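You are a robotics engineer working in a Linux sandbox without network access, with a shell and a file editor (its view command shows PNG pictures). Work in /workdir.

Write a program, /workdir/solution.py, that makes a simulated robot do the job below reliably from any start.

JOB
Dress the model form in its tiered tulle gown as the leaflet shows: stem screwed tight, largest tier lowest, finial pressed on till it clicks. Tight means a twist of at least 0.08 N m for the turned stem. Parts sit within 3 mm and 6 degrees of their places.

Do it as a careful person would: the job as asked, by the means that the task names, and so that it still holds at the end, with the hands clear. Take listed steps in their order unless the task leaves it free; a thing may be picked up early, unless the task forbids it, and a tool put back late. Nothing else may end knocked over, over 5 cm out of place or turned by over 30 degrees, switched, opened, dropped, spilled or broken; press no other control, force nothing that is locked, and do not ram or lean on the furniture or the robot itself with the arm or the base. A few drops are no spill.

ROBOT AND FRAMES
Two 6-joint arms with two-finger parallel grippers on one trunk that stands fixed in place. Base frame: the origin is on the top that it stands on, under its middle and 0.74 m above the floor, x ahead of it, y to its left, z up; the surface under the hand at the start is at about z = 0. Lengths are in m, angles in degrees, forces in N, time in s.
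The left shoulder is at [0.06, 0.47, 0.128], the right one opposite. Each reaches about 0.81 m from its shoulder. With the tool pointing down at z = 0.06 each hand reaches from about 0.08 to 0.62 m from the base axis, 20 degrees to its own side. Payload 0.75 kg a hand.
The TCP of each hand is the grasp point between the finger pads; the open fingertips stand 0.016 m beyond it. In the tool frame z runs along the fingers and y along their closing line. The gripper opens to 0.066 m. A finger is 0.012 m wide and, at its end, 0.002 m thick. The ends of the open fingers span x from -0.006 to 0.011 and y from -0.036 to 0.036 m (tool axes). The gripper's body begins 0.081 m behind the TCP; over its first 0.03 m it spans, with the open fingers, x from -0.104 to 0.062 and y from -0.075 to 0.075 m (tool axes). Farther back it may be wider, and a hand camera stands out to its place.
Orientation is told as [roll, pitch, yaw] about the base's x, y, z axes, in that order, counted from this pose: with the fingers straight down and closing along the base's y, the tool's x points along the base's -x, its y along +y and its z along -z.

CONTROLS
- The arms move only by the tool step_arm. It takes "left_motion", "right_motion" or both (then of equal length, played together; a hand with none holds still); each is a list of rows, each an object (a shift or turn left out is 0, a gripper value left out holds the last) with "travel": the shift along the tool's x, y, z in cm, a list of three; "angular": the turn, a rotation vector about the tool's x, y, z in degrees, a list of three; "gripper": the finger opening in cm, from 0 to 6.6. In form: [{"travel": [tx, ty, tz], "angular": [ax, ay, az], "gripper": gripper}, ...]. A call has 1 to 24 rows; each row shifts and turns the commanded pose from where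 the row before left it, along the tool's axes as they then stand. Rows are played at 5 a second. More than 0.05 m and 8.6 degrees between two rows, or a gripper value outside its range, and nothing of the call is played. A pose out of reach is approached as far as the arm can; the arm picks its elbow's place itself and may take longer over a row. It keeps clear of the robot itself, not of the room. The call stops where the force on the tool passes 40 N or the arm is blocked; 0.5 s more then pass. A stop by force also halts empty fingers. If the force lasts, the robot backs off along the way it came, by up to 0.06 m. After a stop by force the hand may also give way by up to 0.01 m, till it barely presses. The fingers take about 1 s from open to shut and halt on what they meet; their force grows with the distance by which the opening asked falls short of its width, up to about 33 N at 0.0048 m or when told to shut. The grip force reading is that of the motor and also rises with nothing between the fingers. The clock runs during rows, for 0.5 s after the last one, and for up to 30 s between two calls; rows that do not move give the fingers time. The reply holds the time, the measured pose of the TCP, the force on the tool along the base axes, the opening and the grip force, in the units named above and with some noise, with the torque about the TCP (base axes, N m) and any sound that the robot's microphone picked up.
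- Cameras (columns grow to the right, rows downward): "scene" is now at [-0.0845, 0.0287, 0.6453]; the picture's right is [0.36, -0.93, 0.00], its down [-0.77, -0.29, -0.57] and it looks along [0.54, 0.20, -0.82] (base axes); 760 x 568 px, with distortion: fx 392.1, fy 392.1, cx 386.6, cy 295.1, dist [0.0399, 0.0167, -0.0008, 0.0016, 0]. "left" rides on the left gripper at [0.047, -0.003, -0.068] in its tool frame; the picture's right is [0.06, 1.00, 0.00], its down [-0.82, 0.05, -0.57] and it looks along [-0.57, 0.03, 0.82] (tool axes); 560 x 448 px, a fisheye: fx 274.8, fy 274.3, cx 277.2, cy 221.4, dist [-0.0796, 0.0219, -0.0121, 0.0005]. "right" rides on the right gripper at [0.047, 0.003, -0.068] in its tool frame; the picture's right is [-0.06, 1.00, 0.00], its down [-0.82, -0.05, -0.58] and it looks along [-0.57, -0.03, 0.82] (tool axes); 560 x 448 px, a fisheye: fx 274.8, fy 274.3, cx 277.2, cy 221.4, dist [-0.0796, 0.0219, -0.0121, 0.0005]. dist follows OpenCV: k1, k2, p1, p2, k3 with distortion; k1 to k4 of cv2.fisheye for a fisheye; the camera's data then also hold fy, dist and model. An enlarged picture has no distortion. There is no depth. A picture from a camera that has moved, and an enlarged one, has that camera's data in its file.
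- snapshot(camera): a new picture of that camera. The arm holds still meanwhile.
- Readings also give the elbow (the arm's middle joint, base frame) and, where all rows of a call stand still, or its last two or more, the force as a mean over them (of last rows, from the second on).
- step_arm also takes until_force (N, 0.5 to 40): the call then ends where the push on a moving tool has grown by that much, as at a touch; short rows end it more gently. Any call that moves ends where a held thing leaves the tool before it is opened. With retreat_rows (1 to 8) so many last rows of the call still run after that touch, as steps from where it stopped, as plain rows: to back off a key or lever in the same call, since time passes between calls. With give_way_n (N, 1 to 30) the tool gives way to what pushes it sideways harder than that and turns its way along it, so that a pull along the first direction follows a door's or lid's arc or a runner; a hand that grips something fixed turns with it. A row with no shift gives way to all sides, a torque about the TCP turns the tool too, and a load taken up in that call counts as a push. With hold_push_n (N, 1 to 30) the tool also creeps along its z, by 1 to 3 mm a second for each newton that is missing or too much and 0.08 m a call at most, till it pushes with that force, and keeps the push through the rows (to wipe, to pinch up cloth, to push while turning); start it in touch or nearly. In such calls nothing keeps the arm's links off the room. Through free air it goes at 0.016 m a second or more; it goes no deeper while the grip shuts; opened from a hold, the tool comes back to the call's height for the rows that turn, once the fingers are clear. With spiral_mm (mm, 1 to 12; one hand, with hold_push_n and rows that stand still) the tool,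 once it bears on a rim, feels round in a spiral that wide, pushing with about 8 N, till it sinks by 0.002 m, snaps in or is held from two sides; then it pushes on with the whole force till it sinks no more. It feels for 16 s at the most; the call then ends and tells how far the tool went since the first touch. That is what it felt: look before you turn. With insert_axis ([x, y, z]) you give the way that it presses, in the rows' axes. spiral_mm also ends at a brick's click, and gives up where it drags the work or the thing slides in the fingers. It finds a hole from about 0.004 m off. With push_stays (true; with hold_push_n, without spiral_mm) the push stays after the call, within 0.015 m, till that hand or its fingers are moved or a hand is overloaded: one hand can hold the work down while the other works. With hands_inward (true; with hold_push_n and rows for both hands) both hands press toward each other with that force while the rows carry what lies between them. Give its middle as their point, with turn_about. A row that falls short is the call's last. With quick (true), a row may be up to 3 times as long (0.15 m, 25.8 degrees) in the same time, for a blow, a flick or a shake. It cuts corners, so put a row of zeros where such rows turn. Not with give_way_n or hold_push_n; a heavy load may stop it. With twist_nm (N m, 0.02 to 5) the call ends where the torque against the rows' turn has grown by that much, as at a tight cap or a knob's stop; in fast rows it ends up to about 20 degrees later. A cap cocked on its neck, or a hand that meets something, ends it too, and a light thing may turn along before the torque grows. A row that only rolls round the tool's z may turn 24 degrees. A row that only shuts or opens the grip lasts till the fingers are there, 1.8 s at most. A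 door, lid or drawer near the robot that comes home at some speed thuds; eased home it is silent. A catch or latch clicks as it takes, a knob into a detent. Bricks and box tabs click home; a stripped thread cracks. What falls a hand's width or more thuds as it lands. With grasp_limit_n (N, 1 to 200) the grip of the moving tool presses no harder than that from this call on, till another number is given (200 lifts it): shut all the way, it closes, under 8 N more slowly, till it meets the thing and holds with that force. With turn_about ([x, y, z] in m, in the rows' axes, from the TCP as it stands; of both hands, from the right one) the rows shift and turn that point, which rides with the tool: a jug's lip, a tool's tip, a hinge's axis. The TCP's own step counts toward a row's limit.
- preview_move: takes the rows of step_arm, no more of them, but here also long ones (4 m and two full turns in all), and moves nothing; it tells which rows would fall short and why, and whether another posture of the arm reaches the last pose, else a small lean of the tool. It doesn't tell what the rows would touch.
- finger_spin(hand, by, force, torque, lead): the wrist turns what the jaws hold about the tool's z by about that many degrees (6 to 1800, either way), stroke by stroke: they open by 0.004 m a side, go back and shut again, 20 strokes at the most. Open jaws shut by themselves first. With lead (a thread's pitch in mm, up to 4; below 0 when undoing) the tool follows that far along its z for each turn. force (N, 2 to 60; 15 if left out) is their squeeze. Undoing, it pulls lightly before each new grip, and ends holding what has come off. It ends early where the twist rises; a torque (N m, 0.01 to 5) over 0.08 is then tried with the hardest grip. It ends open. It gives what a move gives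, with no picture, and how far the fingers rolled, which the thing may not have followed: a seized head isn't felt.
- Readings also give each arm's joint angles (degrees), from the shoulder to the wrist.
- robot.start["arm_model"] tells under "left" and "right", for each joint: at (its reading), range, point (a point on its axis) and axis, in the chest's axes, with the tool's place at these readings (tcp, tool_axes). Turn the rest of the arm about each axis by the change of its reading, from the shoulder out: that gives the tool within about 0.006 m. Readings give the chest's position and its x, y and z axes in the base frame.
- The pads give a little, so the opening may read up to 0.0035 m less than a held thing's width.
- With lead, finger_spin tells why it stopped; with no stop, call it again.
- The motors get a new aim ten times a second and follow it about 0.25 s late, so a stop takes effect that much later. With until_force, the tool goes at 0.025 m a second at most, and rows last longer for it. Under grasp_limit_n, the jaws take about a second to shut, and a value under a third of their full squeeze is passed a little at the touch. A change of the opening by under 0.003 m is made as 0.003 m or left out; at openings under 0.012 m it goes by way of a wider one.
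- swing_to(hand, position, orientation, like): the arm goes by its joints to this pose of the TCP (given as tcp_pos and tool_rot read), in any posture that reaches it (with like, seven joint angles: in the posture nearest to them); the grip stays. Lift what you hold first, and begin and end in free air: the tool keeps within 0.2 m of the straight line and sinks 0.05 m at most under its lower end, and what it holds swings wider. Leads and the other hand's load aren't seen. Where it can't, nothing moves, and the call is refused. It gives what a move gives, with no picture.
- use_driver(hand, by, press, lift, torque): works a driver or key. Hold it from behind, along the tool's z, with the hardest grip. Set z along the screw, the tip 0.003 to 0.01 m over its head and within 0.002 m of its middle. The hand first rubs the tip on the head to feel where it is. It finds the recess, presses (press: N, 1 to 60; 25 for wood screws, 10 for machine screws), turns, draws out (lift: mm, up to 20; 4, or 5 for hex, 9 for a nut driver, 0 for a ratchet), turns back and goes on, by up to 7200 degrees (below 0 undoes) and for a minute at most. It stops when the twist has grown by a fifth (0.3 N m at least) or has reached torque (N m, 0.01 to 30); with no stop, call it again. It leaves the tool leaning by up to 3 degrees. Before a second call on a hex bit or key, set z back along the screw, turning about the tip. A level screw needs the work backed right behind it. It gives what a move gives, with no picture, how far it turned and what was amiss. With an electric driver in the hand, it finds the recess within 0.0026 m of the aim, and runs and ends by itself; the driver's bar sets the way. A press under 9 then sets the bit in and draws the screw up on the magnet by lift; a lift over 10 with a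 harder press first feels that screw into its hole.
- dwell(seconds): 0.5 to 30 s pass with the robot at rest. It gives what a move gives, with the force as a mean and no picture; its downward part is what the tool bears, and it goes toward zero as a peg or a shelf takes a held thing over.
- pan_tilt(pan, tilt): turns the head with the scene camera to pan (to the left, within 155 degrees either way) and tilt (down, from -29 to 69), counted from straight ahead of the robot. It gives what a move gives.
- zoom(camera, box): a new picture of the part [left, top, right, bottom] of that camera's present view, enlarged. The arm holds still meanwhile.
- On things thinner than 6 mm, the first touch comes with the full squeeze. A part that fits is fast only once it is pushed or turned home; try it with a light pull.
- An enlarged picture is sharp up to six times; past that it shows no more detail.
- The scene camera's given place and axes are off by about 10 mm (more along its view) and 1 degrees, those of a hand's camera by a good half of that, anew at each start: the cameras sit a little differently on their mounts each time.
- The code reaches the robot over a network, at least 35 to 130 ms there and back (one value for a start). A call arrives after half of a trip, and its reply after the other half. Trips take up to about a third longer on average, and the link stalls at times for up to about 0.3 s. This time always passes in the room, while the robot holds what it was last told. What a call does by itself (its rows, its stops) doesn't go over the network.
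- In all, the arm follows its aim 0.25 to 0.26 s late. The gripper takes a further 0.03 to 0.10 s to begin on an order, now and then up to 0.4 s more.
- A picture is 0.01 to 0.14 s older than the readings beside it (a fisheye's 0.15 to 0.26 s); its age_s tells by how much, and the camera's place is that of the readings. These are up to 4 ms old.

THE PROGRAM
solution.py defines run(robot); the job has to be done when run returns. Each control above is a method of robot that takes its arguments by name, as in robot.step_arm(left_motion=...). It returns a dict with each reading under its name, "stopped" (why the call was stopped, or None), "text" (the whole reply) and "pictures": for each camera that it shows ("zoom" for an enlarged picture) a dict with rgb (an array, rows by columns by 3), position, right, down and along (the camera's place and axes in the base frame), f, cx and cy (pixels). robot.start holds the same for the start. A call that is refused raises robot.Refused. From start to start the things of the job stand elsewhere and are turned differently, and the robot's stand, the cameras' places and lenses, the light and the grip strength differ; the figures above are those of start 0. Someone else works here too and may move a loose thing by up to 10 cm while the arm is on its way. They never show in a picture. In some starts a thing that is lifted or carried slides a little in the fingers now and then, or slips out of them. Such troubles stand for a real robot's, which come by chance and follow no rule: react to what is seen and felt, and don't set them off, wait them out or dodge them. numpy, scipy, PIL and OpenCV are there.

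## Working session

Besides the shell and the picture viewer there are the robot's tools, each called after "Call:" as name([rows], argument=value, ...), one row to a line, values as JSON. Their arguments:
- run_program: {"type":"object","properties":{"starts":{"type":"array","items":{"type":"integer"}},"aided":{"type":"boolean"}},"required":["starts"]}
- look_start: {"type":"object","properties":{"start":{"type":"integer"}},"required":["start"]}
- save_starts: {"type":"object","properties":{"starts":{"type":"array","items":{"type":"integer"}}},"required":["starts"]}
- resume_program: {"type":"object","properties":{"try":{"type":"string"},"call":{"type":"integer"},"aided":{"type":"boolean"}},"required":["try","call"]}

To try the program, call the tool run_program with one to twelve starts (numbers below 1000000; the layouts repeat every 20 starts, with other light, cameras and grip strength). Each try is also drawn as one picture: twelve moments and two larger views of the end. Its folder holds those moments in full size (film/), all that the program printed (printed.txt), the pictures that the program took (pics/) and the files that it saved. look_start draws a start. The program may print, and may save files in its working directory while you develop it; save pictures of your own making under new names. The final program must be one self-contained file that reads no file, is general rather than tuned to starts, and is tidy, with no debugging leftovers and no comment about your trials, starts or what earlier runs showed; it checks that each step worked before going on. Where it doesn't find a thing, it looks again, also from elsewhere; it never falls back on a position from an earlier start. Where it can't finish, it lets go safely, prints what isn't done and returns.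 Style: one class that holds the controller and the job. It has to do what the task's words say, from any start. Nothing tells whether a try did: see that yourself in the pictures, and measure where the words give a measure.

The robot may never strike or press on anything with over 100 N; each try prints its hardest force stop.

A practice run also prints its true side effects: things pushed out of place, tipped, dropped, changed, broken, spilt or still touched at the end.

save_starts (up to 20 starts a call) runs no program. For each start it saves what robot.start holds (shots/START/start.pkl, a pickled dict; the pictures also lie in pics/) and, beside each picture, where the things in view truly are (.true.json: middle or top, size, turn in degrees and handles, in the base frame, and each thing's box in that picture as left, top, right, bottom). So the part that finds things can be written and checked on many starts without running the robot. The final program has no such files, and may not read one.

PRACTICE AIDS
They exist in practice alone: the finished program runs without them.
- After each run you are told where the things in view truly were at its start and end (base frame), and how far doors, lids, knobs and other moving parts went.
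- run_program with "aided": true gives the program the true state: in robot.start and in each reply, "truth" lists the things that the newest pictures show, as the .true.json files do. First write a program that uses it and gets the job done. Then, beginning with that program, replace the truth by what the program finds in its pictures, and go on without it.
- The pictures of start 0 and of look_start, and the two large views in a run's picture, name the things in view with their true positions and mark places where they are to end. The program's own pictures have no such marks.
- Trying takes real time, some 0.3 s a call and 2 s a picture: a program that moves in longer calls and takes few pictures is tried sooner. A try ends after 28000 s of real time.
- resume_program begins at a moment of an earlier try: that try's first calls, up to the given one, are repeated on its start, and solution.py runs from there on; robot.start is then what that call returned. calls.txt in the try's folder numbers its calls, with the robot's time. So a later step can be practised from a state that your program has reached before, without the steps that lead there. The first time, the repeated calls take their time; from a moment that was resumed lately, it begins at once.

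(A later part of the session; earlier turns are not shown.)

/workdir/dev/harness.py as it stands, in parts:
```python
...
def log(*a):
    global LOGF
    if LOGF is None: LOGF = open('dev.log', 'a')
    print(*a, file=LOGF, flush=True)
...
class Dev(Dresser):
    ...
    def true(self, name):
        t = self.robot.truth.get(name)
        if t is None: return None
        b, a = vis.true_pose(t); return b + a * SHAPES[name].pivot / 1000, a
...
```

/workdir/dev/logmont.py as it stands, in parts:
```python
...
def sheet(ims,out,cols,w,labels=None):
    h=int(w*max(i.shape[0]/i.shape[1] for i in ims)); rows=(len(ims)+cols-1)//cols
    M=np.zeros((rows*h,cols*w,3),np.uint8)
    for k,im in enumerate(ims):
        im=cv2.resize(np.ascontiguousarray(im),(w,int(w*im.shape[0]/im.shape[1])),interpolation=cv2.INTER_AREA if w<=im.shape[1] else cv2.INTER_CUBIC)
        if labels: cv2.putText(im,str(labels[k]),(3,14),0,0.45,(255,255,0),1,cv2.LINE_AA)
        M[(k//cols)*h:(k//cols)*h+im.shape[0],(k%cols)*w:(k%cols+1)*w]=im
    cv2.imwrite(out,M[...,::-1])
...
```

```bash
cd /workdir && cat dev/src/g_job.py; cat dev/harness.py; cat dev/build.sh; cat dev/x6.py; cat dev/lg.sh; cat dev/vis.py
```

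```text
    # ------------------------------------------------------------------------------ planning
    def holds(self, part, pivot, axis, cylinders, headroom=0.05):
        """For each arm and slant, the best way to hold a part at a pose, and what it costs."""
        shape = part.shape
        if abs(axis[2]) > 0.95:
            frames = align(UP, axis) @ euler('ZY', np.arange(36) * 10 * DEG, 0)
        else:
            level = unit(np.cross(UP, axis))
            frames = np.array([np.c_[np.cross(y, axis), y, axis] for y in (level, -level)])
        axes = (frames @ tool_axes(0, SLANTS)[:, None]).reshape(-1, 3, 3)
        tcp = on_axis(shape, pivot, axis, shape.grip) - PINCH * axes[..., 2]
        lean = np.arctan2(-axes[:, 2, 0], -axes[:, 2, 2])
        steepest = 21 * DEG if shape.tip < 20 else 53 * DEG
        fits = (lean > max(-39 * DEG, -steepest)) & (lean < steepest)
        points = hand_points(self.opening(part))
        costs = np.full((2, len(axes)), np.inf)
        for cost, side in zip(costs, self.arms):
            low = self.joints_for(side, tcp, axes)
            high = self.joints_for(side, tcp + headroom * UP, axes)
            able = fits & (joint_room(low) > 2 * DEG) & (joint_room(high) > 0)
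            if able.any():
                room = self.clearance(side, low[able], points, cylinders)
                tight = np.where(room > 0.007, 3 * np.maximum(1 - room / 0.03, 0) ** 2, np.inf)
                cost[able] = (tight + posture_cost(low[able]) + 0.3 * posture_cost(high[able])
                              + (lean[able] - 10 * DEG) ** 2)
        costs = costs.reshape(2, len(SLANTS), -1)
        best = axes.reshape(len(SLANTS), -1, 3, 3)[np.arange(len(SLANTS)), costs.argmin(2)]
        return Record(pivot=pivot, axis=axis, cost=costs.min(2), axes=best)

    @staticmethod
    def opening(part):
        return part.shape.width / 1000 + 0.018

    def place_on(self, part, below):
        """Where a part's pivot belongs when it sits on another."""
        rests = on_axis(below.shape, below.pivot, UP, below.shape.rests)
        return rests + UP * (part.shape.pivot - part.shape.seat) / 1000

    def tower_holds(self, part):
        below = self.tower[-1]
        headroom = (part.shape.seat + below.shape.tip - below.shape.rests) / 1000 + 0.025
        goal = self.holds(part, self.place_on(part, below), UP,
                          self.obstacles([part, *self.tower]), headroom)
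        if part.name == 'stem':
            goal.cost[:, SLANTS != 0] = np.inf
        return goal

    def free_spots(self, part, count=10):
        """Roomy places on the table, clear of where the gown will hang."""
        radius = max(part.shape.hull[0][0], part.shape.hull[-1][1] / 2) / 1000
        grid = np.mgrid[0.05:0.6:0.015, -0.3:0.7:0.015, 0:1].reshape(3, -1).T
        gown = (*self.parts['foot'].pivot[:2], 0.1, 1)
        room = np.minimum(gap(grid, self.obstacles([part]) + [gown]), 0.02 - self.outside(grid))
        merit = np.minimum(room - radius, 0.06) - 0.02 * length(grid - part.pivot)
        merit[room - radius < 0.012] = -np.inf
        spots = []
        while len(spots) < count and merit.max() > -np.inf:
            spots.append(grid[merit.argmax()])
            merit[length(grid - spots[-1]) < 0.06] = -np.inf
        return spots

    def plan(self, part, to_tower=True):
        """The next move of a part: the holds where it is, those where it goes, and which one
        to take. It goes by way of the table where it has to be turned or handed on."""
        def link(a, b):
            return (a.cost + b.cost).min() + 1.5

        cylinders, shape = self.obstacles([part]), part.shape
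        here, goal = self.holds(part, part.pivot, part.axis, cylinders), self.tower_holds(part)
        routes = [(link(here, goal) if to_tower else np.inf, goal)]
        if routes[0][0] > 3.5:
            spots = self.free_spots(part)
            standing = [self.holds(part, spot + UP * shape.pivot / 1000, UP, cylinders)
                        for spot in spots]
            onward = [min([link(a, goal)] + [link(a, b) + link(b, goal) for b in standing])
                      for a in standing]
            routes += [(link(here, a) + rest, a) for a, rest in zip(standing, onward)]
            if abs(part.axis[2]) < 0.95 and min(cost for cost, _ in routes) > 8:
                ways = euler('ZY', np.arange(8) * 45 * DEG, 0) @ [length(part.axis[:2]), 0, part.axis[2]]
                lying = [self.holds(part, spot + UP * part.pivot[2], way, cylinders)
                         for spot in spots for way in ways]
                routes += [(link(here, a) + min([link(a, goal)] + [
                    link(a, b) + rest for b, rest in zip(standing, onward)]), a) for a in lying]
        cost, there = min(routes, key=lambda route: route[0])
        if cost == np.inf:
            raise Setback(f'no hand can get at the {shape.label}')
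        choice = np.unravel_index((here.cost + there.cost).argmin(), here.cost.shape)
        return Record(side=list(self.arms)[choice[0]], take=here.axes[choice], put=there.axes[choice],
                      pivot=there.pivot, axis=there.axis, final=there is goal)

    # ------------------------------------------------------------------------------ handling
    def squeeze(self, arm, opening, force=200):
        rows = [{'gripper': 100 * opening}, {'travel': [0, 0, 0]}]
        self.read(self.robot.step_arm(**{arm.side + '_motion': rows}, grasp_limit_n=force))

    def pick(self, arm, part, axes):
        """Looks at a part from just above, takes it and lifts it."""
        shape, planned_axis = part.shape, part.axis
        tcp = on_axis(shape, part.pivot, part.axis, shape.grip) - PINCH * axes[:, 2]
        self.travel(arm, self.joints_for(arm.side, tcp + 0.05 * UP, axes), grip=self.opening(part))
        fit = self.sight(arm.side, shape, part.pivot, part.axis, 0.015, 0.1)
        if not fit:
            raise Setback(f'the {shape.label} is not where it was')
        self.note(part, fit)
        axes = align(planned_axis, part.axis) @ axes
        tcp = on_axis(shape, part.pivot, part.axis, shape.grip) - PINCH * axes[:, 2]
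        self.settle(arm, tcp + 0.025 * UP, axes, 0.003)
        self.settle(arm, tcp, axes, 0.0008, PINCH * UP)
        self.squeeze(arm, 0, GRIP_FORCE)
        tcp, axes = self.tool_pose(arm.side)
        arm.load = Record(part=part, pivot=undo(axes, part.pivot - tcp), axis=undo(axes, part.axis))
        part.mark = part.fit = None
        self.shift(arm, 0.025 * UP, rest=2)
        self.check_load(arm)

    def check_load(self, arm):
        """Measures how a part lies in the fingers."""
        load, shape = arm.load, arm.load.part.shape
        tcp, axes = self.tool_pose(arm.side)
        fit = abs(arm.width - shape.width / 1000) < 0.006 and self.sight(
            arm.side, shape, tcp + axes @ load.pivot, axes @ load.axis, 0.008, 0.15)
        if not fit:
            raise Setback(f'the {shape.label} is not in the fingers')
        pivot, axis = self.seen_pose(fit)
        load.pivot, load.axis = undo(axes, pivot - tcp), undo(axes, axis)

    @staticmethod
    def carrying(load, pivot, axis, axes):
        """The tool's pose, with axes near these, that gives its load a pose."""
        axes = align(axes @ load.axis, axis) @ axes
        return pivot - axes @ load.pivot, axes

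    def let_go(self, arm):
        """Opens the fingers and draws them up."""
        load = arm.load
        tcp, axes = self.tool_pose(arm.side)
        load.part.pivot, load.part.axis = tcp + axes @ load.pivot, axes @ load.axis
        arm.load = None
        self.squeeze(arm, self.opening(load.part))
        self.follow(arm, self.rise(arm.side, arm.joints, tcp[2] + 0.04)[1:], rest=2)

    def set_down(self, arm, move):
        """Puts the load on the table."""
        tcp, axes = self.carrying(arm.load, move.pivot, move.axis, move.put)
        self.travel(arm, self.joints_for(arm.side, tcp + 0.03 * UP, axes))
        self.check_load(arm)
        tcp, axes = self.carrying(arm.load, move.pivot, move.axis, move.put)
        self.settle(arm, tcp + 0.004 * UP, axes, 0.002)
        self.shift(arm, (tcp[2] - 0.0015 - self.tool_pose(arm.side)[0][2]) * UP, rest=1)
        part = arm.load.part
        self.let_go(arm)
        fit = self.sight(arm.side, part.shape, part.pivot, move.axis, 0.015, 0.1)
        if not fit:
            raise Setback(f'the {part.shape.label} did not stay where it was put')
        self.note(part, fit)

    def lower(self, arm, tcp, axes, depth, play):
        """Lowers the load toward a pose, over a peg that begins depth higher and takes an offset
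        of play, till it bears. Gives the height that is then left, or None if nothing bears it."""
        load = arm.load
        mouth = on_axis(load.part.shape, load.pivot, load.axis, load.part.shape.seat)
        home, free, bearing, corrections = tcp + axes @ mouth, 1.0, 0, 4
        for _ in range(30):
            now, now_axes = self.tool_pose(arm.side)
            miss = now + now_axes @ mouth - home
            over = miss[2] - depth
            if bearing > (0 if miss[2] < 0.002 or over > -0.001 else 1):
                return miss[2]
            if miss[2] < -0.005:
                return None
            step = np.clip(0.5 * over, 0.0025, 0.03)
            if 0.001 < over < 0.005 and length(miss[:2]) > play and corrections:
                step, corrections = 0.0003, corrections - 1
            elif over < -0.004:
                step = np.clip(miss[2] + 0.001, 0.002, 0.006)
            reply = self.follow(arm, self.line(arm, tcp + (miss[2] - step) * UP, axes), rest=2)
            push = reply[arm.side + '_mean force'][2]
            if over - step > 0.004:
                free = np.clip(push, free, 4)
            bearing = bearing + 1 if push > free + 4.5 else 0
        raise Setback(f'the {load.part.shape.label} does not go down')

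    def slide_on(self, arm, move):
        """Slides the load over the peg on top of the form."""
        load, below = arm.load, self.tower[-1]
        shape, depth = load.part.shape, (below.shape.tip - below.shape.rests) / 1000
        tcp, axes = self.carrying(load, self.place_on(load.part, below), UP, move.put)
        hover = (depth + shape.seat / 1000 + 0.03) * UP
        self.travel(arm, self.joints_for(arm.side, tcp + hover, axes))
        for attempt in range(8):
            self.check_load(arm)
            if shape.seat == 0:
                fit = self.sight(arm.side, below.shape, below.pivot, UP, 0.006)
                if fit and fit.power > 0.45:
                    self.note(below, fit)
            aside = 0.0015 * (attempt > 1) * np.array([np.cos(2.4 * attempt), np.sin(2.4 * attempt), 0])
            tcp, axes = self.carrying(load, self.place_on(load.part, below) + aside, UP, move.put)
            left = self.lower(arm, tcp, axes, depth, 0.0008 if load.part.name in ('stem', 'finial') else 0.0012)
            if left is not None and left < depth - 0.0035:
                return left
            self.follow(arm, self.line(arm, tcp + (depth + 0.03) * UP, axes), rest=2)
            if left is None:
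                break
        raise Setback(f'the {shape.label} does not go onto the {below.shape.label}')



# ================================================================== DEV HARNESS
import pickle, time, sys, os, traceback
sys.path.insert(0, '/workdir/dev')
import vis
np.set_printoptions(precision=4, suppress=True, linewidth=200)
LOGF = None
def log(*a):
    global LOGF
    if LOGF is None: LOGF = open('dev.log', 'a')
    print(*a, file=LOGF, flush=True)
def mm(v): return np.round(np.asarray(v) * 1000, 1)
class Counted:
    def __init__(s, robot, n=0):
        s.r = robot; s.n = n; s.start = robot.start; s.Refused = robot.Refused; s.truth = {}; s.t = 0; s.last = None
        s.take(robot.start)
    def take(s, d):
        for t in d.get('truth', []) or []:
            if t['name'] in vis.NAMES: s.truth[vis.NAMES[t['name']]] = dict(t, n=s.n)
        if 'time_s' in d: s.t = d['time_s']; s.last = d
    def __getattr__(s, k):
        f = getattr(s.r, k)
        def g(**kw):
            d = f(**kw); s.n += 1; s.take(d)
            extra = [l for l in d['text'].split('\n') if l and not l.startswith(('time_s', 'left_', 'right_', 'chest', 'head pan', 'left joints allow', 'right joints allow', 'stops so far'))]
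            if extra and k not in ('zoom', 'snapshot'): log(f'   [{s.n}] {k} NOTE', ' | '.join(extra)[:600])
            return d
        return g
class Dev(Dresser):
    def __init__(self, robot, state=None):
        if state:
            d = pickle.load(open(state, 'rb')); n = d.pop('n'); tr = d.pop('truth'); self.__dict__.update(unpack(d))
            self.robot = Counted(robot, n); self.robot.truth = {**tr, **self.robot.truth}
            if 'left_tcp_pos' in robot.start: self.read(robot.start)
            for p in self.parts.values(): p.shape = SHAPES[p.name]
        else:
            super().__init__(Counted(robot))
        self.nview = 0
    def say(self, *a): log(f'[{self.robot.n} t={self.robot.t:.0f}]', *a)
    def checkpoint(self, tag):
        d = {k: v for k, v in self.__dict__.items() if k != 'robot'}; d['n'] = self.robot.n; d['truth'] = self.robot.truth
        pickle.dump(d, open(f'state_{self.robot.n}.pkl', 'wb')); self.say('CHECKPOINT', tag)
    def true(self, name):
        t = self.robot.truth.get(name)
        if t is None: return None
        b, a = vis.true_pose(t); return b + a * SHAPES[name].pivot / 1000, a
    def fit_in(self, view, shape, pivot, axes, reach, tilt_doubt):
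        t0 = time.process_time(); fit = super().fit_in(view, shape, pivot, axes, reach, tilt_doubt)
        name = [k for k, s in SHAPES.items() if s.label == shape.label][0]
        im = (255 * (view.rgb / 255.) ** 0.7).astype('u1')
        if fit:
            p, a = self.seen_pose(fit)
            self.say(f'  fit {view.camera} {name} reach {reach:.3f} power {fit.power:.2f} at', mm(p), 'moved', mm(p - pivot), f'tilt {np.degrees(angle_between(a, UP)):.1f} dtilt {np.degrees(angle_between(a, np.array(axes)).min()):.1f} dist {fit.pivot[2]:.3f} cpu {time.process_time()-t0:.2f}')
            for u in trace(view, shape, fit.pivot, fit.axis, 8)[1]: cv2.circle(im, tuple((u * 16).round().astype(int).tolist()), 14, (0, 255, 0), -1, cv2.LINE_AA, 4)
        else: self.say(f'  fit {view.camera} {name} NONE')
        os.makedirs('fits', exist_ok=True)
        cv2.imwrite(f'fits/{self.robot.n:04d}_{view.camera}_{name}.jpg', im[..., ::-1], [1, 88])
        pickle.dump(dict(view=dict(camera=view.camera, reading=view.reading, f=view.f, centre=view.centre, size=view.size), pose=self.camera_pose(view.camera, view.reading), name=name, pivot=pivot, axes=axes, reach=reach, tilt_doubt=tilt_doubt, fit=fit and vars(fit), truth=self.robot.truth.get(name)), open(f'fits/{self.robot.n:04d}_{view.camera}_{name}.pkl', 'wb'))
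        return fit
    def show_errors(self):
        for c, e in self.errors.items(): self.say(' errors', c, np.round(e / DOUBT_UNITS, 2))
< truncated lines 268-305 >
        except Exception: log(traceback.format_exc()); print(traceback.format_exc()[-500:])
    return g
def begin(robot):
    D = Dev(robot)
    for s in ('right', 'left'): D.park(D.arms[s])
    D.robot.pan_tilt(pan=20, tilt=57)
    D.lenses['scene'] = D.robot.snapshot(camera='scene')['pictures']['scene']
    D.from_truth()
    for s in ('right', 'left'): D.calibrate_arm(D.use(s))
    D.show_errors(); retruth(D)
    D.tower = [D.parts['foot']]
    D.read(D.robot.dwell(seconds=0.5)); D.checkpoint('calibrated')
    return D
def retruth(D):
    D.robot.snapshot(camera='scene')
    for n, p in D.parts.items():
        if p in D.tower[1:]: continue
        t = D.true(n)
        if p.fit is None or length(t[0] - p.pivot) > 0.03:
            p.pivot, p.axis = t; p.mark = p.fit = None
            if p.axis[2] > 0.99: p.axis = UP
            fit = D.sight('scene', p.shape, p.pivot, p.axis, 0.024, 0.2)
            if fit: D.note(p, fit)
    D.frame_check()
def bring(D, name):
    part = D.parts[name]
    for i in range(4):
        t0 = time.process_time(); move = D.plan(part); arm = D.use(move.side)
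        D.say('MOVE', name, move.side, 'final' if move.final else 'to', mm(move.pivot), move.axis, 'take', move.take[:, 2], 'put', move.put[:, 2], f'cpu {time.process_time()-t0:.1f}')
        D.pick(arm, part, move.take); state(D, arm, 'picked')
        if move.final: return arm, move
        D.set_down(arm, move)
_settle = Dresser.settle
def settle_logged(self, arm, tcp, axes, within=0.0006, point=np.zeros(3), tries=7):
    errs = []
    for _ in range(tries + 1):
        n = self.robot.n; now, na = self.tool_pose(arm.side); errs.append(mm(now + na @ point - tcp - axes @ point).tolist())
        if len(errs) > tries: break
        _settle(self, arm, tcp, axes, within, point, 1)
        if self.robot.n == n: break
    self.say('   settle', mm(within), errs[1:])
if os.environ.get('X') is None: Dev.settle = settle_logged
def lower_logged(self, arm, tcp, axes, depth, play):
    rows = []; load = arm.load; mouth = on_axis(load.part.shape, load.pivot, load.axis, load.part.shape.seat)
    def follow(arm, path, **kw):
        r = Dresser.follow(self, arm, path, **kw); t, a = self.tool_pose(arm.side)
        rows.append(f"{mm(t + a @ mouth - tcp - axes @ mouth)}{r[arm.side + '_mean force'][2]:.1f}"); return r
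    self.follow = follow
    try: res = Dresser.lower(self, arm, tcp, axes, depth, play)
    finally: del self.follow
    self.say('LOWER', load.part.name, 'depth', mm(depth), 'left', None if res is None else mm(res), ' '.join(rows)); return res
Dev.lower = lower_logged
#!/bin/bash
# build.sh [experiment.py]  -> solution.py
cd /workdir
if [ -n "$1" ]; then cat dev/src/[a-y]_*.py dev/harness.py "$1" > solution.py; else cat dev/src/[a-z]_*.py > solution.py; fi
python3 -c "import ast;ast.parse(open('/workdir/solution.py').read())" && wc -l solution.py
@guard
def run(robot):
    D = Dev(robot, '/workdir/runs/021_start0/state_438.pkl')
    for name in ORDER[7:]:
        if name == 'finial':
            p = D.parts[name]; p.pivot = D.true(name)[0] + [0.009, -0.005, 0]
        arm, move = bring(D, name)
        part = arm.load.part; below = D.tower[-1]
        D.slide_on(arm, move); home = D.place_on(part, below)
        D.check_load(arm); state(D, arm, 'seen', home)
        if name == 'finial':
            D.read(D.robot.dwell(seconds=0.5)); D.checkpoint('finial on pin'); break
        D.let_go(arm); D.tower.append(part)
        fit = D.sight(arm.side, part.shape, part.pivot, UP, 0.01); D.note(part, fit)
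        D.say('PLACED', name, mm(part.pivot - home), [D.robot.truth[name][k] for k in ('centre', 'tilt', 'foot_top_z')], 'rests z below', mm(on_axis(below.shape, below.pivot, UP, below.shape.rests)[2]), 'base z', mm(on_axis(part.shape, part.pivot, UP, 0)[2]))
        D.read(D.robot.dwell(seconds=0.5)); D.checkpoint('after ' + name)
#!/bin/bash
cat /workdir/runs/$1*/dev.log | sed 's/ tau.*//; s/ lag .*//; s/ t=[0-9]*//; s/tcp \[[^]]*\]//; s/ T \[[^]]*\]//; s/ cpu.*//; s/ dist [0-9.]*//; s/ take \[.*//' | cut -c1-400 | tr -s ' '
import numpy as np, cv2
from scipy.spatial.transform import Rotation as Rot
def unit(v): return v/np.linalg.norm(v,axis=-1,keepdims=True)
def turn(v): return cv2.Rodrigues(np.asarray(v,float))[0]
def peg(z,D): return [(D['pr'],z),(D['pr'],z+D['ph']-D['pc']),(D['pr']-D['pcr'],z+D['ph']),(0,z+D['ph'])]
DIM=dict(pr=5.9,ph=12,pc=2,pcr=2, hr=16,hh=16,hc=1,ringr=16.3,ringz=15.3, sr=17,sh=16,sc=1,s1=2,s2=14.3,sring=17.1,
  cr=16,ch=22,cc=1, fr=54,fz1=9,fr2=49,fz2=16,goldr=47.5,goldz=16.2,str=3.7,stc=0.8,sth=33,
  mr=13.8,mh=40,mc=1.2,mcr=1.5,g1=12,g2=15,g3=18,gr=12,mhole=4,
  nr=7.5,nz=72,nc=1,ncr=1,pinr=3,pinc=1,colr=11.5,colz=53,
  rr=12,rh=11,rhole=8,rz=4, kr=9.7,kh=8,khole=8,kout=11.6,
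  ir=10,i1=13,ir1=5.8,i15=15.3,ir2=5,i2=17.3,ir3=7.5,i3=21,ir4=4,ih=26,ihole=3.2,ic=0.7)
def shapes(D=DIM):
    S={}
    # profile rows: (r, z); 'skip' vertices give no edge; 'soft' segments give no outline; rings are thin bright lines
    for n,H,R in (('largest',112,80),('large',92,75),('medium',79,64),('small',65,51)):
        t=H-D['ph']
        S[n]=dict(profile=[(0,0),(R,0),(D['hr'],t-D['hh']),(D['hr'],t-D['hc']),(D['hr']-D['hc'],t)]+peg(t,D),skip=[1,2],soft=[1],rings=[(D['ringr'],t-D['ringz'])],pivot=t)
    t=76-D['ph']
    S['cage']=dict(profile=[(0,t-D['ch']),(D['cr'],t-D['ch']),(D['cr'],t-D['cc']),(D['cr']-D['cc'],t)]+peg(t,D),skip=[1],rings=[],pivot=t)
    S['sash']=dict(profile=[(0,0),(D['sr'],0),(D['sr'],D['sh']-D['sc']),(D['sr']-D['sc'],D['sh'])]+peg(D['sh'],D),skip=[1,2],rings=[(D['sring'],D['s1']),(D['sring'],D['s2'])],pivot=16)
    S['foot']=dict(profile=[(0,0),(D['fr'],0),(D['fr'],D['fz1']),(D['fr2'],D['fz2']),(D['str'],D['fz2']),(D['str'],D['sth']-D['stc']),(D['str']-D['stc'],D['sth']),(0,D['sth'])],skip=[3],rings=[(D['goldr'],D['goldz'])],pivot=16)
    S['stem']=dict(profile=[(0,8),(D['mhole'],8),(D['mhole'],0),(D['mr']-D['mcr'],0),(D['mr'],D['mc']),(D['mr'],D['g1']),(D['gr'],D['g2']),(D['mr'],D['g3']),(D['mr'],D['mh']-D['mc']),(D['mr']-D['mcr'],D['mh'])]+peg(D['mh'],D),skip=[1],soft=[1],rings=[],pivot=26)
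    S['bodice']=dict(profile=[(0,D['colz']-1),(D['colr'],D['colz']-1),(D['colr'],D['colz']),(D['nr'],D['colz']),(D['nr'],D['nz']-D['nc']),(D['nr']-D['ncr'],D['nz']),(D['pinr'],D['nz']),(D['pinr'],80-D['pinc']),(D['pinr']-D['pinc'],80),(0,80)],skip=[1],rings=[],pivot=70)
    S['ruff']=dict(profile=[(D['rhole'],0),(27,0),(D['rr'],D['rz']),(D['rr'],D['rh']),(D['rhole'],D['rh']),(D['rhole'],0)],skip=[1,5],soft=[1,4],rings=[],pivot=8)
    S['choker']=dict(profile=[(D['khole'],0),(D['kout'],0),(D['kout'],5),(D['kr'],D['kh']),(D['khole'],D['kh']),(D['khole'],0)],skip=[1,2,5],soft=[1,2,4],rings=[],pivot=5)
    S['finial']=dict(profile=[(0,8),(D['ihole'],8),(D['ihole'],0),(D['ir']-D['ic'],0),(D['ir'],D['ic']),(D['ir'],D['i1']),(D['ir1'],D['i15']),(D['ir2'],D['i2']),(D['ir3'],D['i3']),(D['ir4'],D['ih']),(0,D['ih'])],skip=[1],soft=[1],rings=[],pivot=10)
    return S
import os,json
if os.path.exists('/workdir/dev/dims.json'): DIM.update(json.load(open('/workdir/dev/dims.json')))
SHAPES=shapes()
def frame(c,a):
    u=-c+(c@a)*a
    u=unit(u) if np.linalg.norm(u)>1e-6 else unit(np.cross(a,[1,0.3,0.1]))
    return np.c_[u,np.cross(a,u),a]
def outline_local(sh,E,step):
    """points, tangents, ridge flags, ids in the part's frame (mm), eye at E (mm)"""
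    pr=np.array(sh['profile'],float); P=[];T=[];K=[];I=[]
    circ=[(r,z,0,i) for i,(r,z) in enumerate(pr) if r>0 and i not in sh.get('skip',[])]+[(r,z,1,100+j) for j,(r,z) in enumerate(sh['rings'])]
    for r,z,k,i in circ:
        n=int(np.clip(2*np.pi*r/step,12,90)); t=(np.arange(n)+0.5)*2*np.pi/n
        P.append(np.c_[r*np.cos(t),r*np.sin(t),np.full(n,z)]); T.append(np.c_[-np.sin(t),np.cos(t),np.zeros(n)]); K.append(np.full(n,k)); I.append(np.c_[np.full(n,i),np.full(n,-1.),t])
    for i in range(len(pr)-1):
        (r1,z1),(r2,z2)=pr[i],pr[i+1]
        if abs(z2-z1)<1e-6 or i in sh.get('soft',[]): continue
        cs=(r1+(r2-r1)/(z2-z1)*(E[2]-z1))/E[0]
        if abs(cs)>=1: continue
        n=max(1,int(np.hypot(r2-r1,z2-z1)/step)); s=(np.arange(n)+0.5)/n
        for sn in (np.sqrt(1-cs*cs),-np.sqrt(1-cs*cs)):
            r=r1+(r2-r1)*s; P.append(np.c_[r*cs,r*sn,z1+(z2-z1)*s]); T.append(np.tile([(r2-r1)*cs,(r2-r1)*sn,z2-z1],(n,1))); K.append(np.zeros(n)); I.append(np.c_[np.full(n,i),s,np.full(n,np.arctan2(sn,cs))])
    P,T,K,I=np.vstack(P),unit(np.vstack(T)),np.concatenate(K),np.vstack(I)
    # hidden points: the ray to the eye crosses a band of the profile
    d=unit(E-P); r1,z1,r2,z2=pr[:-1,0],pr[:-1,1],pr[1:,0],pr[1:,1]
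    dz=np.where(abs(z2-z1)<1e-3,1e-3,z2-z1); m=(r2-r1)/dz
    g=r1+m*(P[:,2:]-z1); h=m*d[:,2:]
    A=(d[:,:2]**2).sum(1)[:,None]-h*h; B=(P[:,:2]*d[:,:2]).sum(1)[:,None]-g*h; C=(P[:,:2]**2).sum(1)[:,None]-g*g
    disc=B*B-A*C; root=np.sqrt(np.maximum(disc,0)); hid=np.zeros(len(P),bool)
    for sg in (1,-1):
        t=(-B+sg*root)/np.where(abs(A)<1e-12,1e-12,A); s=(P[:,2:]+t*d[:,2:]-z1)/dz
        hid|=((disc>0)&(t>0.4)&(s>=0)&(s<=1)).any(1)
    return P[~hid],T[~hid],K[~hid]>0,I[~hid]
def outline(sh,c,a,step):
    F=frame(c,a); P,T,K,I=outline_local(sh,-F.T@c*1000,step)
    return c+P@F.T/1000,T@F.T,K,I
def pix(pic,P): return P[...,:2]/P[...,2:]*pic['f']+[pic['cx'],pic['cy']]
def prep(pic):
    if 'tone' not in pic: pic['tone']=np.log(pic['rgb'].astype('f4')+25)
    return pic['tone']
def profiles(pic,u,n,ridge,reach,width,linew,blur=1.0):
    """edge strength along each normal, offsets -reach..reach"""
    tone=prep(pic); sp=max(blur/1.5,0.5)
    key=('blur',round(blur,1))
    if key not in pic: pic[key]=cv2.GaussianBlur(tone,(0,0),blur)
    k=max(1,int(round(linew/sp))); m=int(reach/sp); d=np.arange(-m-k,m+k+1)*sp; t=np.c_[-n[:,1],n[:,0]]
    acc=0
    for w in (-width,0,width):
        q=(u[:,None]+d[None,:,None]*n[:,None]+w*t[:,None]).astype('f4')
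        acc=acc+cv2.remap(pic[key],q[...,0],q[...,1],cv2.INTER_LINEAR,borderMode=cv2.BORDER_REPLICATE)/3
    N=acc.shape[1]
    g=np.linalg.norm(acc[:,k+1:N-k+1]-acc[:,k-1:N-k-1],axis=2)/(2*sp)*blur*2.5
    v=acc.mean(2); l=np.minimum(v[:,k:-k]-v[:,:-2*k],v[:,k:-k]-v[:,2*k:]); l2=v[:,k:-k]-(v[:,:-2*k]+v[:,2*k:])/2
    rd=np.where(l>0,np.maximum(l2,0),0)*1.7
    return d[k:-k],np.where(ridge[:,None],rd,g)
def peaks(d,s,floor):
    a,b,c=s[:,:-2],s[:,1:-1],s[:,2:]; is_=(b>a)&(b>=c)&(b>floor)
    off=d[1:-1]+(d[1]-d[0])*0.5*(a-c)/np.minimum(a-2*b+c,-1e-9)
    return np.where(is_,off,0),np.where(is_,b,0)
def samples(pic,sh,c,a,hide=None,gap=6):
    mm=(c+a*sh['pivot']/1000)[2]*1000/pic['f']
    P,T,K,I=outline(sh,c,a,max(gap*mm,0.6)); u=pix(pic,P); t=unit(pix(pic,P+T*1e-5)-u); n=np.c_[t[:,1],-t[:,0]]
    H,W=pic['rgb'].shape[:2]; ok=(u>3).all(1)&(u<[W-4,H-4]).all(1)&(P[:,2]>0.01)
    if hide is not None: ok&=~hide(P,u)
    return P[ok],u[ok],n[ok],K[ok],I[ok],mm
def coarse(pic,sh,c,a,reach,hide=None,scales=(1,),top=1):
    """best shifts of the outline over the picture; reach in m"""
    tone=prep(pic); out=[]; pv=c+a*sh['pivot']/1000
    mm=pv[2]*1000/pic['f']; k=min(1,mm/sh.get('cell',0.5))
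    sm=cv2.GaussianBlur(cv2.resize(tone,None,fx=k,fy=k,interpolation=cv2.INTER_AREA),(0,0),0.8)
    gx,gy=cv2.Sobel(sm,cv2.CV_32F,1,0)/8,cv2.Sobel(sm,cv2.CV_32F,0,1)/8
    xx,yy,xy=(gx*gx).sum(2),(gy*gy).sum(2),(gx*gy).sum(2); den=xx+yy+0.02**2
    R=int(reach*1000/mm*k)+1
    A=np.pad(cv2.GaussianBlur(np.dstack([(xx-yy)/den,2*xy/den]),(0,0),1.0),((R,R+1),(R,R+1),(0,0)))
    for s in scales:
        c2=c+pv*(s-1); P,u,n,K,I,_=samples(pic,sh,c2,a,hide,gap=2/k)
        if len(P)<10: continue
        q=np.round((u+0.5)*k-0.5).astype(int); w=np.c_[n[:,0]**2-n[:,1]**2,2*n[:,0]*n[:,1]].astype('f4')
        acc=np.zeros((2*R+1,2*R+1),'f4')
        for (x,y),wi in zip(q,w): acc+=A[y:y+2*R+1,x:x+2*R+1]@wi
        acc/=len(q)
        for _ in range(top):
            y,x=np.unravel_index(acc.argmax(),acc.shape); sc=acc[y,x]; acc[max(0,y-4):y+5,max(0,x-4):x+5]=-1
            out.append((sc,c2+np.r_[(x-R)/k,(y-R)/k,0]*pv[2]*s/pic['f']))
    out.sort(key=lambda t:-t[0]); return out
def refine(pic,sh,c,a,sig_t=0.005,sig_a=0.07,hide=None,start=1.0,prior=None):
    c0,a0=prior if prior else (c,a); h=sh['pivot']/1000; p0=c0+a0*h
    mm=(c+a*h)[2]*1000/pic['f']
    sig=[max(start/mm*0.7**i,0.7) for i in range(14)]; sig=[s for i,s in enumerate(sig) if i<2 or sig[i-2]>0.7]
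    for s in sig:
        P,u,n,K,I,mm=samples(pic,sh,c,a,hide)
        if len(P)<12: return None
        blur=float(np.clip(s/3,1,2.5).round()) 
        d,st=profiles(pic,u,n,K,3*s+2,2,max(0.7/mm,2),blur); off,amp=peaks(d,st,0.035)
        amp=amp/(amp+0.15); pv=c+a*h
        g=np.c_[n,-(n*P[:,:2]).sum(1)/P[:,2]]*pic['f']/P[:,2:]
        J=np.c_[g,np.cross(P-pv,g)]
        W0=np.r_[np.full(3,sig_t**-2),np.full(3,sig_a**-2)]; r0=np.r_[p0-pv,np.cross(a,a0)]
        x=np.zeros(6)
        for it in range(3):
            e=off-(J@x)[:,None]; w=amp*np.exp(-0.5*(e/s)**2); tot=w.sum(1); tgt=(w*off).sum(1)/(tot+1e-9)
            wt=tot/(tot+0.1)/max(s,1)**2/4
            Hs=(J*wt[:,None]).T@J; x=np.linalg.solve(Hs+np.diag(W0),(J*wt[:,None]).T@tgt+W0*r0)
        a=turn(x[3:])@a; c=pv+x[:3]-a*h
    near=((amp>0)&(abs(off-(J@x)[:,None])<max(1.0,0.12/mm)))
    return dict(c=c,a=a,score=near.any(1).mean(),power=(amp*near).max(1).mean(),info=Hs,n=len(P),obs=(u+n*tgt[:,None],n,wt*4,I,K))
def find(pic,sh,c,a,reach=0.015,sig_t=0.01,sig_a=0.07,hide=None,scales=(0.92,1,1.08),tries=3):
    best=None
    for sc,c2 in coarse(pic,sh,c,a,reach,hide,scales,2)[:tries]:
        r=refine(pic,sh,c2,a,sig_t,sig_a,hide)
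        if r and (best is None or r['power']>best['power']): best=r; r['coarse']=sc
    return best
def camR(pic): return np.array([pic['right'],pic['down'],pic['along']]).T
def draw(pic,sh,c,a,im=None,col=(0,255,0),hide=None,z=2):
    if im is None: im=cv2.resize((255*(pic['rgb']/255.)**0.7).astype('u1'),None,fx=z,fy=z,interpolation=cv2.INTER_CUBIC)
    P,u,n,K,I,mm=samples(pic,sh,c,a,hide)
    for p,k in zip((u+0.5)*z-0.5,K): cv2.circle(im,tuple((p*16).round().astype(int).tolist()),16,(255,0,0) if k else col,-1,cv2.LINE_AA,4)
    return im
def crop(pic,sh,c,a,im,z=2,m=15):
    u=samples(pic,sh,c,a)[1]*z
    if len(u)==0: return im
    lo,hi=u.min(0)-m*z,u.max(0)+m*z; s=int((hi-lo).max()); ce=(lo+hi)/2
    return cv2.getRectSubPix(im,(s,s),tuple(ce))
NAMES={'model form foot':'foot','turned stem':'stem','hoop cage':'cage','largest tulle tier':'largest','large tulle tier':'large','medium tulle tier':'medium','small tulle tier':'small','satin sash':'sash','model bodice':'bodice','neck ruff':'ruff','pearl choker':'choker','neck finial':'finial'}
HEIGHT=dict(foot=33,stem=52,cage=76,largest=112,large=92,medium=79,small=65,sash=28,bodice=80,ruff=11,choker=8,finial=26)
def true_pose(t):
    n=NAMES[t['name']]; y,k=np.radians([t['yaw'],t['tilt']])
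    a=np.array([np.sin(y)*np.sin(k),-np.cos(y)*np.sin(k),np.cos(k)])
    return np.array(t['centre'])-a*HEIGHT[n]/2000,a
```

```bash
cd /workdir && sed -n 60,110p dev/harness.py; cat dev/x9.py dev/x8.py; cat dev/fm.py dev/logmont.py; python3 -c "
import json
d=json.load(open('shots/0/pics/000_scene.true.json')) if False else None
"; ls shots/0 shots/0/pics runs/024_start0 runs/024_start0/fits | head -80
```

```text
        return fit
    def show_errors(self):
        for c, e in self.errors.items(): self.say(' errors', c, np.round(e / DOUBT_UNITS, 2))
    def from_truth(self):
        rng = np.random.default_rng(1)
        for name, part in self.parts.items():
            t = self.true(name)
            if t is None: self.say('no truth for', name); continue
            part.pivot, part.axis = t
            if part.axis[2] > 0.99: part.axis = UP
        pts = np.vstack([hull_points(p.shape, p.pivot, p.axis) for p in self.parts.values() if p.pivot is not None])
        self.area = ConvexHull(pts[:, :2])
        for name in ('foot', 'largest', 'large', 'medium', 'small', 'cage'):
            part = self.parts[name]
            fit = self.sight('scene', part.shape, part.pivot, UP, 0.03)
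            if fit: self.note(part, fit)
    def frame_check(self):
        names = [n for n, p in self.parts.items() if p.mark is not None and n in self.robot.truth]
        A = np.array([self.parts[n].pivot for n in names]); B = np.array([self.true(n)[0] for n in names])
        a, b = A[:, :2] - A[:, :2].mean(0), B[:, :2] - B[:, :2].mean(0)
        th = np.arctan2((a[:, 0] * b[:, 1] - a[:, 1] * b[:, 0]).sum(), (a * b).sum()); R = np.array([[np.cos(th), -np.sin(th)], [np.sin(th), np.cos(th)]])
        self.say('frame yaw', np.degrees(th).round(2), 'shift', mm(B.mean(0) - A.mean(0)), dict(zip(names, mm(a @ R.T - b).tolist())))
def unpack(d): return d
def jac(q):
    t0, a0, _, _ = arm_chain(q); J = np.zeros((6, 6))
    for i in range(6):
        t, a, _, _ = arm_chain(q + 1e-6 * np.eye(6)[i]); J[:3, i] = (t - t0) / 1e-6; J[3:, i] = Rotation.from_matrix(a @ a0.T).as_rotvec() / 1e-6
    return J
def state(D, arm, tag='', ref=None):
    tcp, axes = D.tool_pose(arm.side); r = D.robot.last; s = arm.side
    F = np.array(r.get(s + '_mean force', r[s + '_force'])); T = np.array(r[s + '_ft_torque'])
    x = ''
    if arm.load:
        p = tcp + axes @ arm.load.pivot; x = f'load {mm(p - (0 if ref is None else ref))} tilt {np.degrees(angle_between(axes @ arm.load.axis, UP)):.1f}'
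    D.say(tag, 'tcp', mm(tcp), x, 'F', F, 'T', T, 'w', mm(arm.width), 'ff', r[s + '_finger_force'], 'lag', np.degrees(arm.aim - arm.joints).round(2), 'tau', (jac(arm.joints).T @ np.r_[F, T]).round(2))
def shot(D, cam, point, rad, tag):
    v = D.view(cam, point, rad)
    if v: os.makedirs('fits', exist_ok=True); cv2.imwrite(f'fits/{D.robot.n:04d}_{cam}_{tag}.jpg', (255 * (v.rgb[..., ::-1] / 255.) ** 0.7).astype('u1'))
def guard(f):
    def g(robot):
        try: f(robot)
        except Exception: log(traceback.format_exc()); print(traceback.format_exc()[-500:])
    return g
def begin(robot):
    D = Dev(robot)
    for s in ('right', 'left'): D.park(D.arms[s])
    D.robot.pan_tilt(pan=20, tilt=57)
    D.lenses['scene'] = D.robot.snapshot(camera='scene')['pictures']['scene']
    D.from_truth()
    for s in ('right', 'left'): D.calibrate_arm(D.use(s))
    D.show_errors(); retruth(D)
@guard
def run(robot):
    global LEAD
    D = Dev(robot); out = []; rng = np.random.default_rng(0)
    for s in ('right', 'left'): D.park(D.arms[s])
    V = {'A': ([15] * 6, 1), 'B': ([0.6, 6, 1.5, 0.6, 0.6, 0.6], 1), 'C': ([0, 6, 0, 0, 0, 0], 1), 'D': ([0, 6, 0, 0, 0, 0], 0.6)}
    for s, p, h, l in (('left', [0.29, 0.11, 0.2], -57, 10), ('right', [0.27, 0.05, 0.18], 68, 30)):
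        arm = D.use(s)
        for rep in range(7):
            for v, (k, g) in V.items():
                LEAD = np.array(k); t = np.array(p) + rng.uniform(-1, 1, 3) * [0.03, 0.03, 0.01]; A = tool_axes(h * DEG, l * DEG)
                q = D.joints_for(s, t + 0.05 * UP, A)
                D.follow(arm, [q + rng.uniform(-1, 1, 6) * 5 * DEG - [0, 0.1, 0, 0, 0, 0], q], rest=2); rows = []
                for z in (22, 14, 9, 5.5, 2.5, 0, -3):
                    now, na = D.tool_pose(s); goal = np.r_[now[:2] + g * (t - now)[:2], min(t[2] + z / 1000, now[2] - 0.001)]
                    D.follow(arm, D.line(arm, goal, A), rest=1); rows.append(mm(D.tool_pose(s)[0] - t) - [0, 0, z])
                out.append((s, v, np.array(rows)))
    pickle.dump(out, open('steps.pkl', 'wb'))
@guard
def run(robot):
    D = Dev(robot, '/workdir/runs/021_start0/state_438.pkl')
    arm, move = bring(D, 'sash'); part = arm.load.part; below = D.tower[-1]
    tcp, axes, depth = D.aim_at_peg(arm, move); rng = np.random.default_rng(0)
    D.read(D.robot.dwell(seconds=0.5)); D.checkpoint('above')
    for trial in range(16):
        D.settle(arm, tcp + (depth + 0.014) * UP, axes, 0.003, tries=1); D.follow(arm, [arm.joints], rest=2)
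        D.check_load(arm); fit = D.sight('left', below.shape, below.pivot, UP, 0.005)
        pb = D.seen_pose(fit)[0] if fit else below.pivot
        home = D.place_on(part, below) + (pb - below.pivot) * [1, 1, 0]
        tcp, axes = D.carrying(arm.load, home, UP, move.put); mouth = on_axis(part.shape, arm.load.pivot, arm.load.axis, 0)
        off = np.r_[rng.uniform(-1.3, 1.3, 2), 0] / 1000
        D.settle(arm, tcp + off + (depth + 0.004) * UP, axes, 0.001, mouth, 4); rows = []
        for i in range(7):
            z = D.tool_pose(arm.side)[0][2]
            r = D.follow(arm, D.line(arm, np.r_[(tcp + off)[:2], z - 0.002], axes), rest=2)
            t, a = D.tool_pose('left'); e = mm(t + a @ mouth - on_axis(part.shape, home, UP, 0)); F = r['left_mean force'][2]
            if e[2] < 14.5: rows.append(f'{e} {F:.1f}')
            if F > 7 or e[2] < 8: break
        D.say('TRIAL', 'IN ' if e[2] < 8.5 else 'JAM', 'below', mm(pb - below.pivot), f'{fit.power:.2f}' if fit else None, *rows)
import sys,glob,cv2,os
from logmont import sheet
run=glob.glob(f'/workdir/runs/{sys.argv[1]}*')[0]; fs=[]
for n in sys.argv[2].split(','):
    fs+=sorted(glob.glob(f'{run}/fits/{int(n):04d}_*.jpg' if n.isdigit() else f'{run}/fits/*{n}*.jpg'))
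sheet([cv2.imread(f)[...,::-1] for f in fs],'/workdir/view/a.png',int(sys.argv[3]),int(sys.argv[4]),[os.path.basename(f)[:-4] for f in fs])
import pickle,sys,numpy as np,cv2
def sheet(ims,out,cols,w,labels=None):
    h=int(w*max(i.shape[0]/i.shape[1] for i in ims)); rows=(len(ims)+cols-1)//cols
    M=np.zeros((rows*h,cols*w,3),np.uint8)
    for k,im in enumerate(ims):
        im=cv2.resize(np.ascontiguousarray(im),(w,int(w*im.shape[0]/im.shape[1])),interpolation=cv2.INTER_AREA if w<=im.shape[1] else cv2.INTER_CUBIC)
        if labels: cv2.putText(im,str(labels[k]),(3,14),0,0.45,(255,255,0),1,cv2.LINE_AA)
        M[(k//cols)*h:(k//cols)*h+im.shape[0],(k%cols)*w:(k%cols+1)*w]=im
    cv2.imwrite(out,M[...,::-1])
if __name__=='__main__':
    L=pickle.load(open(sys.argv[1],'rb')); idx=eval(sys.argv[2]); idx=[i for i in idx if i<len(L)]
    sheet([L[i]['pic']['rgb'] for i in idx],sys.argv[5] if len(sys.argv)>5 else '/workdir/view/a.png',int(sys.argv[3]),int(sys.argv[4]),[f"{i} {L[i]['cam']} {L[i]['tag']}" for i in idx])
runs/024_start0:
calls.txt
dev.log
film
film.png
fits
pics
printed.txt
solution.py
state_466.pkl
state_496.pkl
state_528.pkl
state_555.pkl

runs/024_start0/fits:
0440_left_sash.jpg
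0440_left_sash.pkl
0449_left_sash.jpg
0449_left_sash.pkl
0451_left_sash.jpg
0451_left_sash.pkl
0452_left_small.jpg
0452_left_small.pkl
0462_left_sash.jpg
0462_left_sash.pkl
0465_left_sash.jpg
0465_left_sash.pkl
0468_left_bodice.jpg
0468_left_bodice.pkl
0476_left_bodice.jpg
0476_left_bodice.pkl
0478_left_bodice.jpg
0478_left_bodice.pkl
0479_left_sash.jpg
0479_left_sash.pkl
0492_left_bodice.jpg
0492_left_bodice.pkl
0495_left_bodice.jpg
0495_left_bodice.pkl
0498_left_ruff.jpg
0498_left_ruff.pkl
0506_left_ruff.jpg
0506_left_ruff.pkl
0508_left_ruff.jpg
0508_left_ruff.pkl
0509_left_bodice.jpg
0509_left_bodice.pkl
0524_left_ruff.jpg
0524_left_ruff.pkl
0527_left_ruff.jpg
0527_left_ruff.pkl
0530_left_choker.jpg
0530_left_choker.pkl
0535_left_choker.jpg
0535_left_choker.pkl
0537_left_choker.jpg
0537_left_choker.pkl
0538_left_ruff.jpg
0538_left_ruff.pkl
0551_left_choker.jpg
0551_left_choker.pkl
0554_left_choker.jpg
0554_left_choker.pkl
0558_left_finial.jpg
0558_left_finial.pkl

shots/0:
pics
start.pkl

shots/0/pics:
000_left.json
000_left.png
000_left.true.json
000_right.json
000_right.png
000_right.true.json
000_scene.json
000_scene.png
000_scene.true.json
```

View /workdir/runs/024_start0/fits/0558_left_finial.jpg

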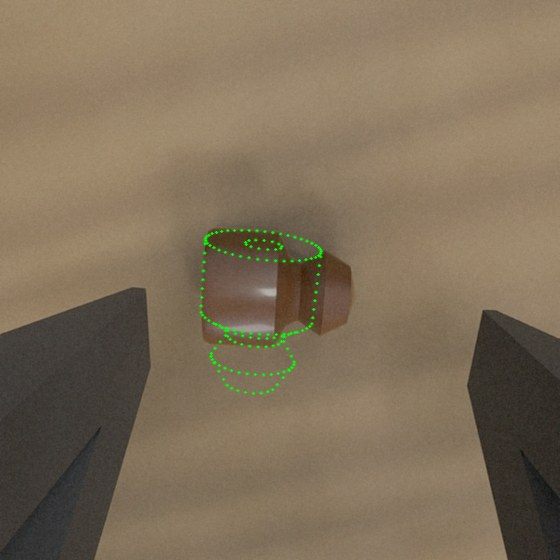

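```bash
cd /workdir && python3 - <<'E'
import pickle,numpy as np,cv2,sys
sys.path.insert(0,'dev')
from logmont import sheet
L=pickle.load(open('runs/010_start20/log.pkl','rb'))
print(len(L)); 
for e in L[:7]: print({k:(v if k not in('pic','truth') else None) for k,v in e.items() if k in ('cam','tag')}, e['pic']['rgb'].shape, e['pic']['f'], e.keys())
print(L[0]['pic'].keys())
for t in L[0]['truth']: print(t)
sheet([e['pic']['rgb'] for e in L[:7]],'view/a.png',3,640)
E
cat dev/e5.py dev/e6.py
```

```text
7
{'tag': '', 'cam': 'scene'} (568, 760, 3) 319.2 dict_keys(['tag', 'cam', 'pic', 'truth', 'alltruth', 'arms'])
{'tag': 'tile', 'cam': 'scene'} (568, 760, 3) 890.8 dict_keys(['tag', 'cam', 'pic', 'truth', 'alltruth', 'arms'])
{'tag': 'tile', 'cam': 'scene'} (568, 760, 3) 976.3 dict_keys(['tag', 'cam', 'pic', 'truth', 'alltruth', 'arms'])
{'tag': 'tile', 'cam': 'scene'} (568, 760, 3) 1051.4 dict_keys(['tag', 'cam', 'pic', 'truth', 'alltruth', 'arms'])
{'tag': 'tile', 'cam': 'scene'} (568, 760, 3) 1095.5 dict_keys(['tag', 'cam', 'pic', 'truth', 'alltruth', 'arms'])
{'tag': 'tile', 'cam': 'scene'} (568, 760, 3) 1183.5 dict_keys(['tag', 'cam', 'pic', 'truth', 'alltruth', 'arms'])
{'tag': 'tile', 'cam': 'scene'} (568, 760, 3) 1261.8 dict_keys(['tag', 'cam', 'pic', 'truth', 'alltruth', 'arms'])
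dict_keys(['position', 'right', 'down', 'along', 'f', 'cx', 'cy', 'fy', 'dist', 'model', 'age_s', 'rgb'])
{'name': 'model form foot', 'centre': [0.288, 0.11, 0.017], 'size': [0.108, 0.108, 0.033], 'yaw': -93.0, 'tilt': 0, 'foot_top_z': [0.0, 0.033]}
{'name': 'hoop cage', 'centre': [0.185, -0.145, 0.038], 'size': [0.112, 0.112, 0.076], 'yaw': 103.0, 'tilt': 0, 'foot_top_z': [0.0, 0.076]}
{'name': 'largest tulle tier', 'centre': [0.391, 0.477, 0.056], 'size': [0.16, 0.16, 0.112], 'yaw': -140.0, 'tilt': 0, 'foot_top_z': [0.0, 0.112]}
{'name': 'large tulle tier', 'centre': [0.442, 0.234, 0.046], 'size': [0.15, 0.15, 0.092], 'yaw': 90.0, 'tilt': 0, 'foot_top_z': [0.0, 0.092]}
{'name': 'medium tulle tier', 'centre': [0.421, -0.079, 0.04], 'size': [0.128, 0.128, 0.079], 'yaw': -79.0, 'tilt': 0, 'foot_top_z': [0.0, 0.079]}
{'name': 'small tulle tier', 'centre': [0.444, 0.072, 0.033], 'size': [0.102, 0.102, 0.065], 'yaw': 84.0, 'tilt': 0, 'foot_top_z': [0.0, 0.065]}
{'name': 'satin sash', 'centre': [0.279, 0.29, 0.014], 'size': [0.034, 0.034, 0.028], 'yaw': 141.0, 'tilt': 0, 'foot_top_z': [0.0, 0.028]}
{'name': 'model bodice', 'centre': [0.134, 0.168, 0.04], 'size': [0.052, 0.04, 0.08], 'yaw': 169.0, 'tilt': 0, 'foot_top_z': [0.0, 0.08]}
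{'name': 'neck ruff', 'centre': [0.18, 0.36, 0.006], 'size': [0.058, 0.055, 0.011], 'yaw': 26.0, 'tilt': 0, 'foot_top_z': [0.0, 0.011]}
{'name': 'pearl choker', 'centre': [0.125, 0.066, 0.004], 'size': [0.024, 0.023, 0.008], 'yaw': -38.0, 'tilt': 0, 'foot_top_z': [0.0, 0.008]}
{'name': 'turned stem', 'centre': [0.263, 0.007, 0.014], 'size': [0.028, 0.027, 0.052], 'yaw': 19.0, 'tilt': 90, 'foot_top_z': [0.0, 0.027]}
{'name': 'neck finial', 'centre': [0.199, 0.258, 0.01], 'size': [0.02, 0.02, 0.026], 'yaw': -110.0, 'tilt': 90, 'foot_top_z': [0.0, 0.02]}
{'name': 'chalk puffer', 'centre': [0.315, 0.709, 0.022], 'size': [0.051, 0.03, 0.044], 'yaw': -90.0, 'tilt': 0, 'foot_top_z': [0.0, 0.044]}
{'name': 'crank roller', 'centre': [0.305, -0.815, 0.034], 'size': [0.183, 0.029, 0.049], 'yaw': -90.0, 'tilt': 0, 'foot_top_z': [0.009, 0.059]}
{'name': 'plain roller', 'centre': [0.365, -0.795, 0.045], 'size': [0.144, 0.029, 0.029], 'yaw': -90.0, 'tilt': 0, 'foot_top_z': [0.03, 0.059]}
{'name': 'chalk cartridge', 'centre': [0.395, 0.635, 0.022], 'size': [0.014, 0.014, 0.044], 'yaw': 90.0, 'tilt': 0, 'foot_top_z': [0.0, 0.044]}
import sys; sys.path.insert(0,'/workdir/dev')
from lib0 import *
import kin
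def run(robot):
    G=Rig(robot); log=[]
    a=G.A['left']
    a.go([0.46,0.47,0.2],rmat([0,0,0]),still=3)
    def rec(tag): log.append((tag,a.d['time_s'],a.cp.copy(),a.p.copy(),rpy(a.R),a.f.copy()))
    for tag,dp,n,kw in (('y.01',[0,1e-5,0],10,{}),('y.3',[0,3e-4,0],25,{}),('y1',[0,1e-3,0],12,{}),('y1still',[0,1e-3,0],12,dict(still=2)),('y1n4',[0,1e-3,0],12,dict(n=4)),('y3',[0,3e-3,0],10,{}),('z-1',[0,0,-1e-3],25,{}),('z-3',[0,0,-3e-3],10,{}),('x1',[1e-3,0,0],20,{}),('y-1u',[0,-1e-3,0],14,dict(until_force=20))):
        for i in range(n): a.go(a.cp+dp,**kw); rec(tag)
    pickle.dump(log,open('fr.pkl','wb'))
import sys; sys.path.insert(0,'/workdir/dev')
from lib0 import *
import kin
def run(robot):
    G=Rig(robot)
    for k,s in (('left',1),('right',-1)):
        a=G.A[k]; a.go(np.r_[a.cp[:2],max(a.cp[2],0.22)])
        q0=kin.ik(k,a.cp,a.cR); q1=kin.ik(k,np.array([0.17,s*0.66,0.3]),rmat([0,0,s*60]))
        n=int(abs(q1-q0).max()/5)+4
        for i in range(1,n+1,4):
            p,R,_,_=kin.fk(k,q0+(q1-q0)*min(i+3,n)/n); a.go(p,R)
    d=robot.pan_tilt(pan=20,tilt=57); print(list(d['pictures']))
    G.base['scene']=G.snap('scene')
    for x in (0.14,0.40):
        for y in (-0.1,0.17,0.45): G.zoom('scene',[x,y,0.03],0.19,'tile')
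    G.save()
```

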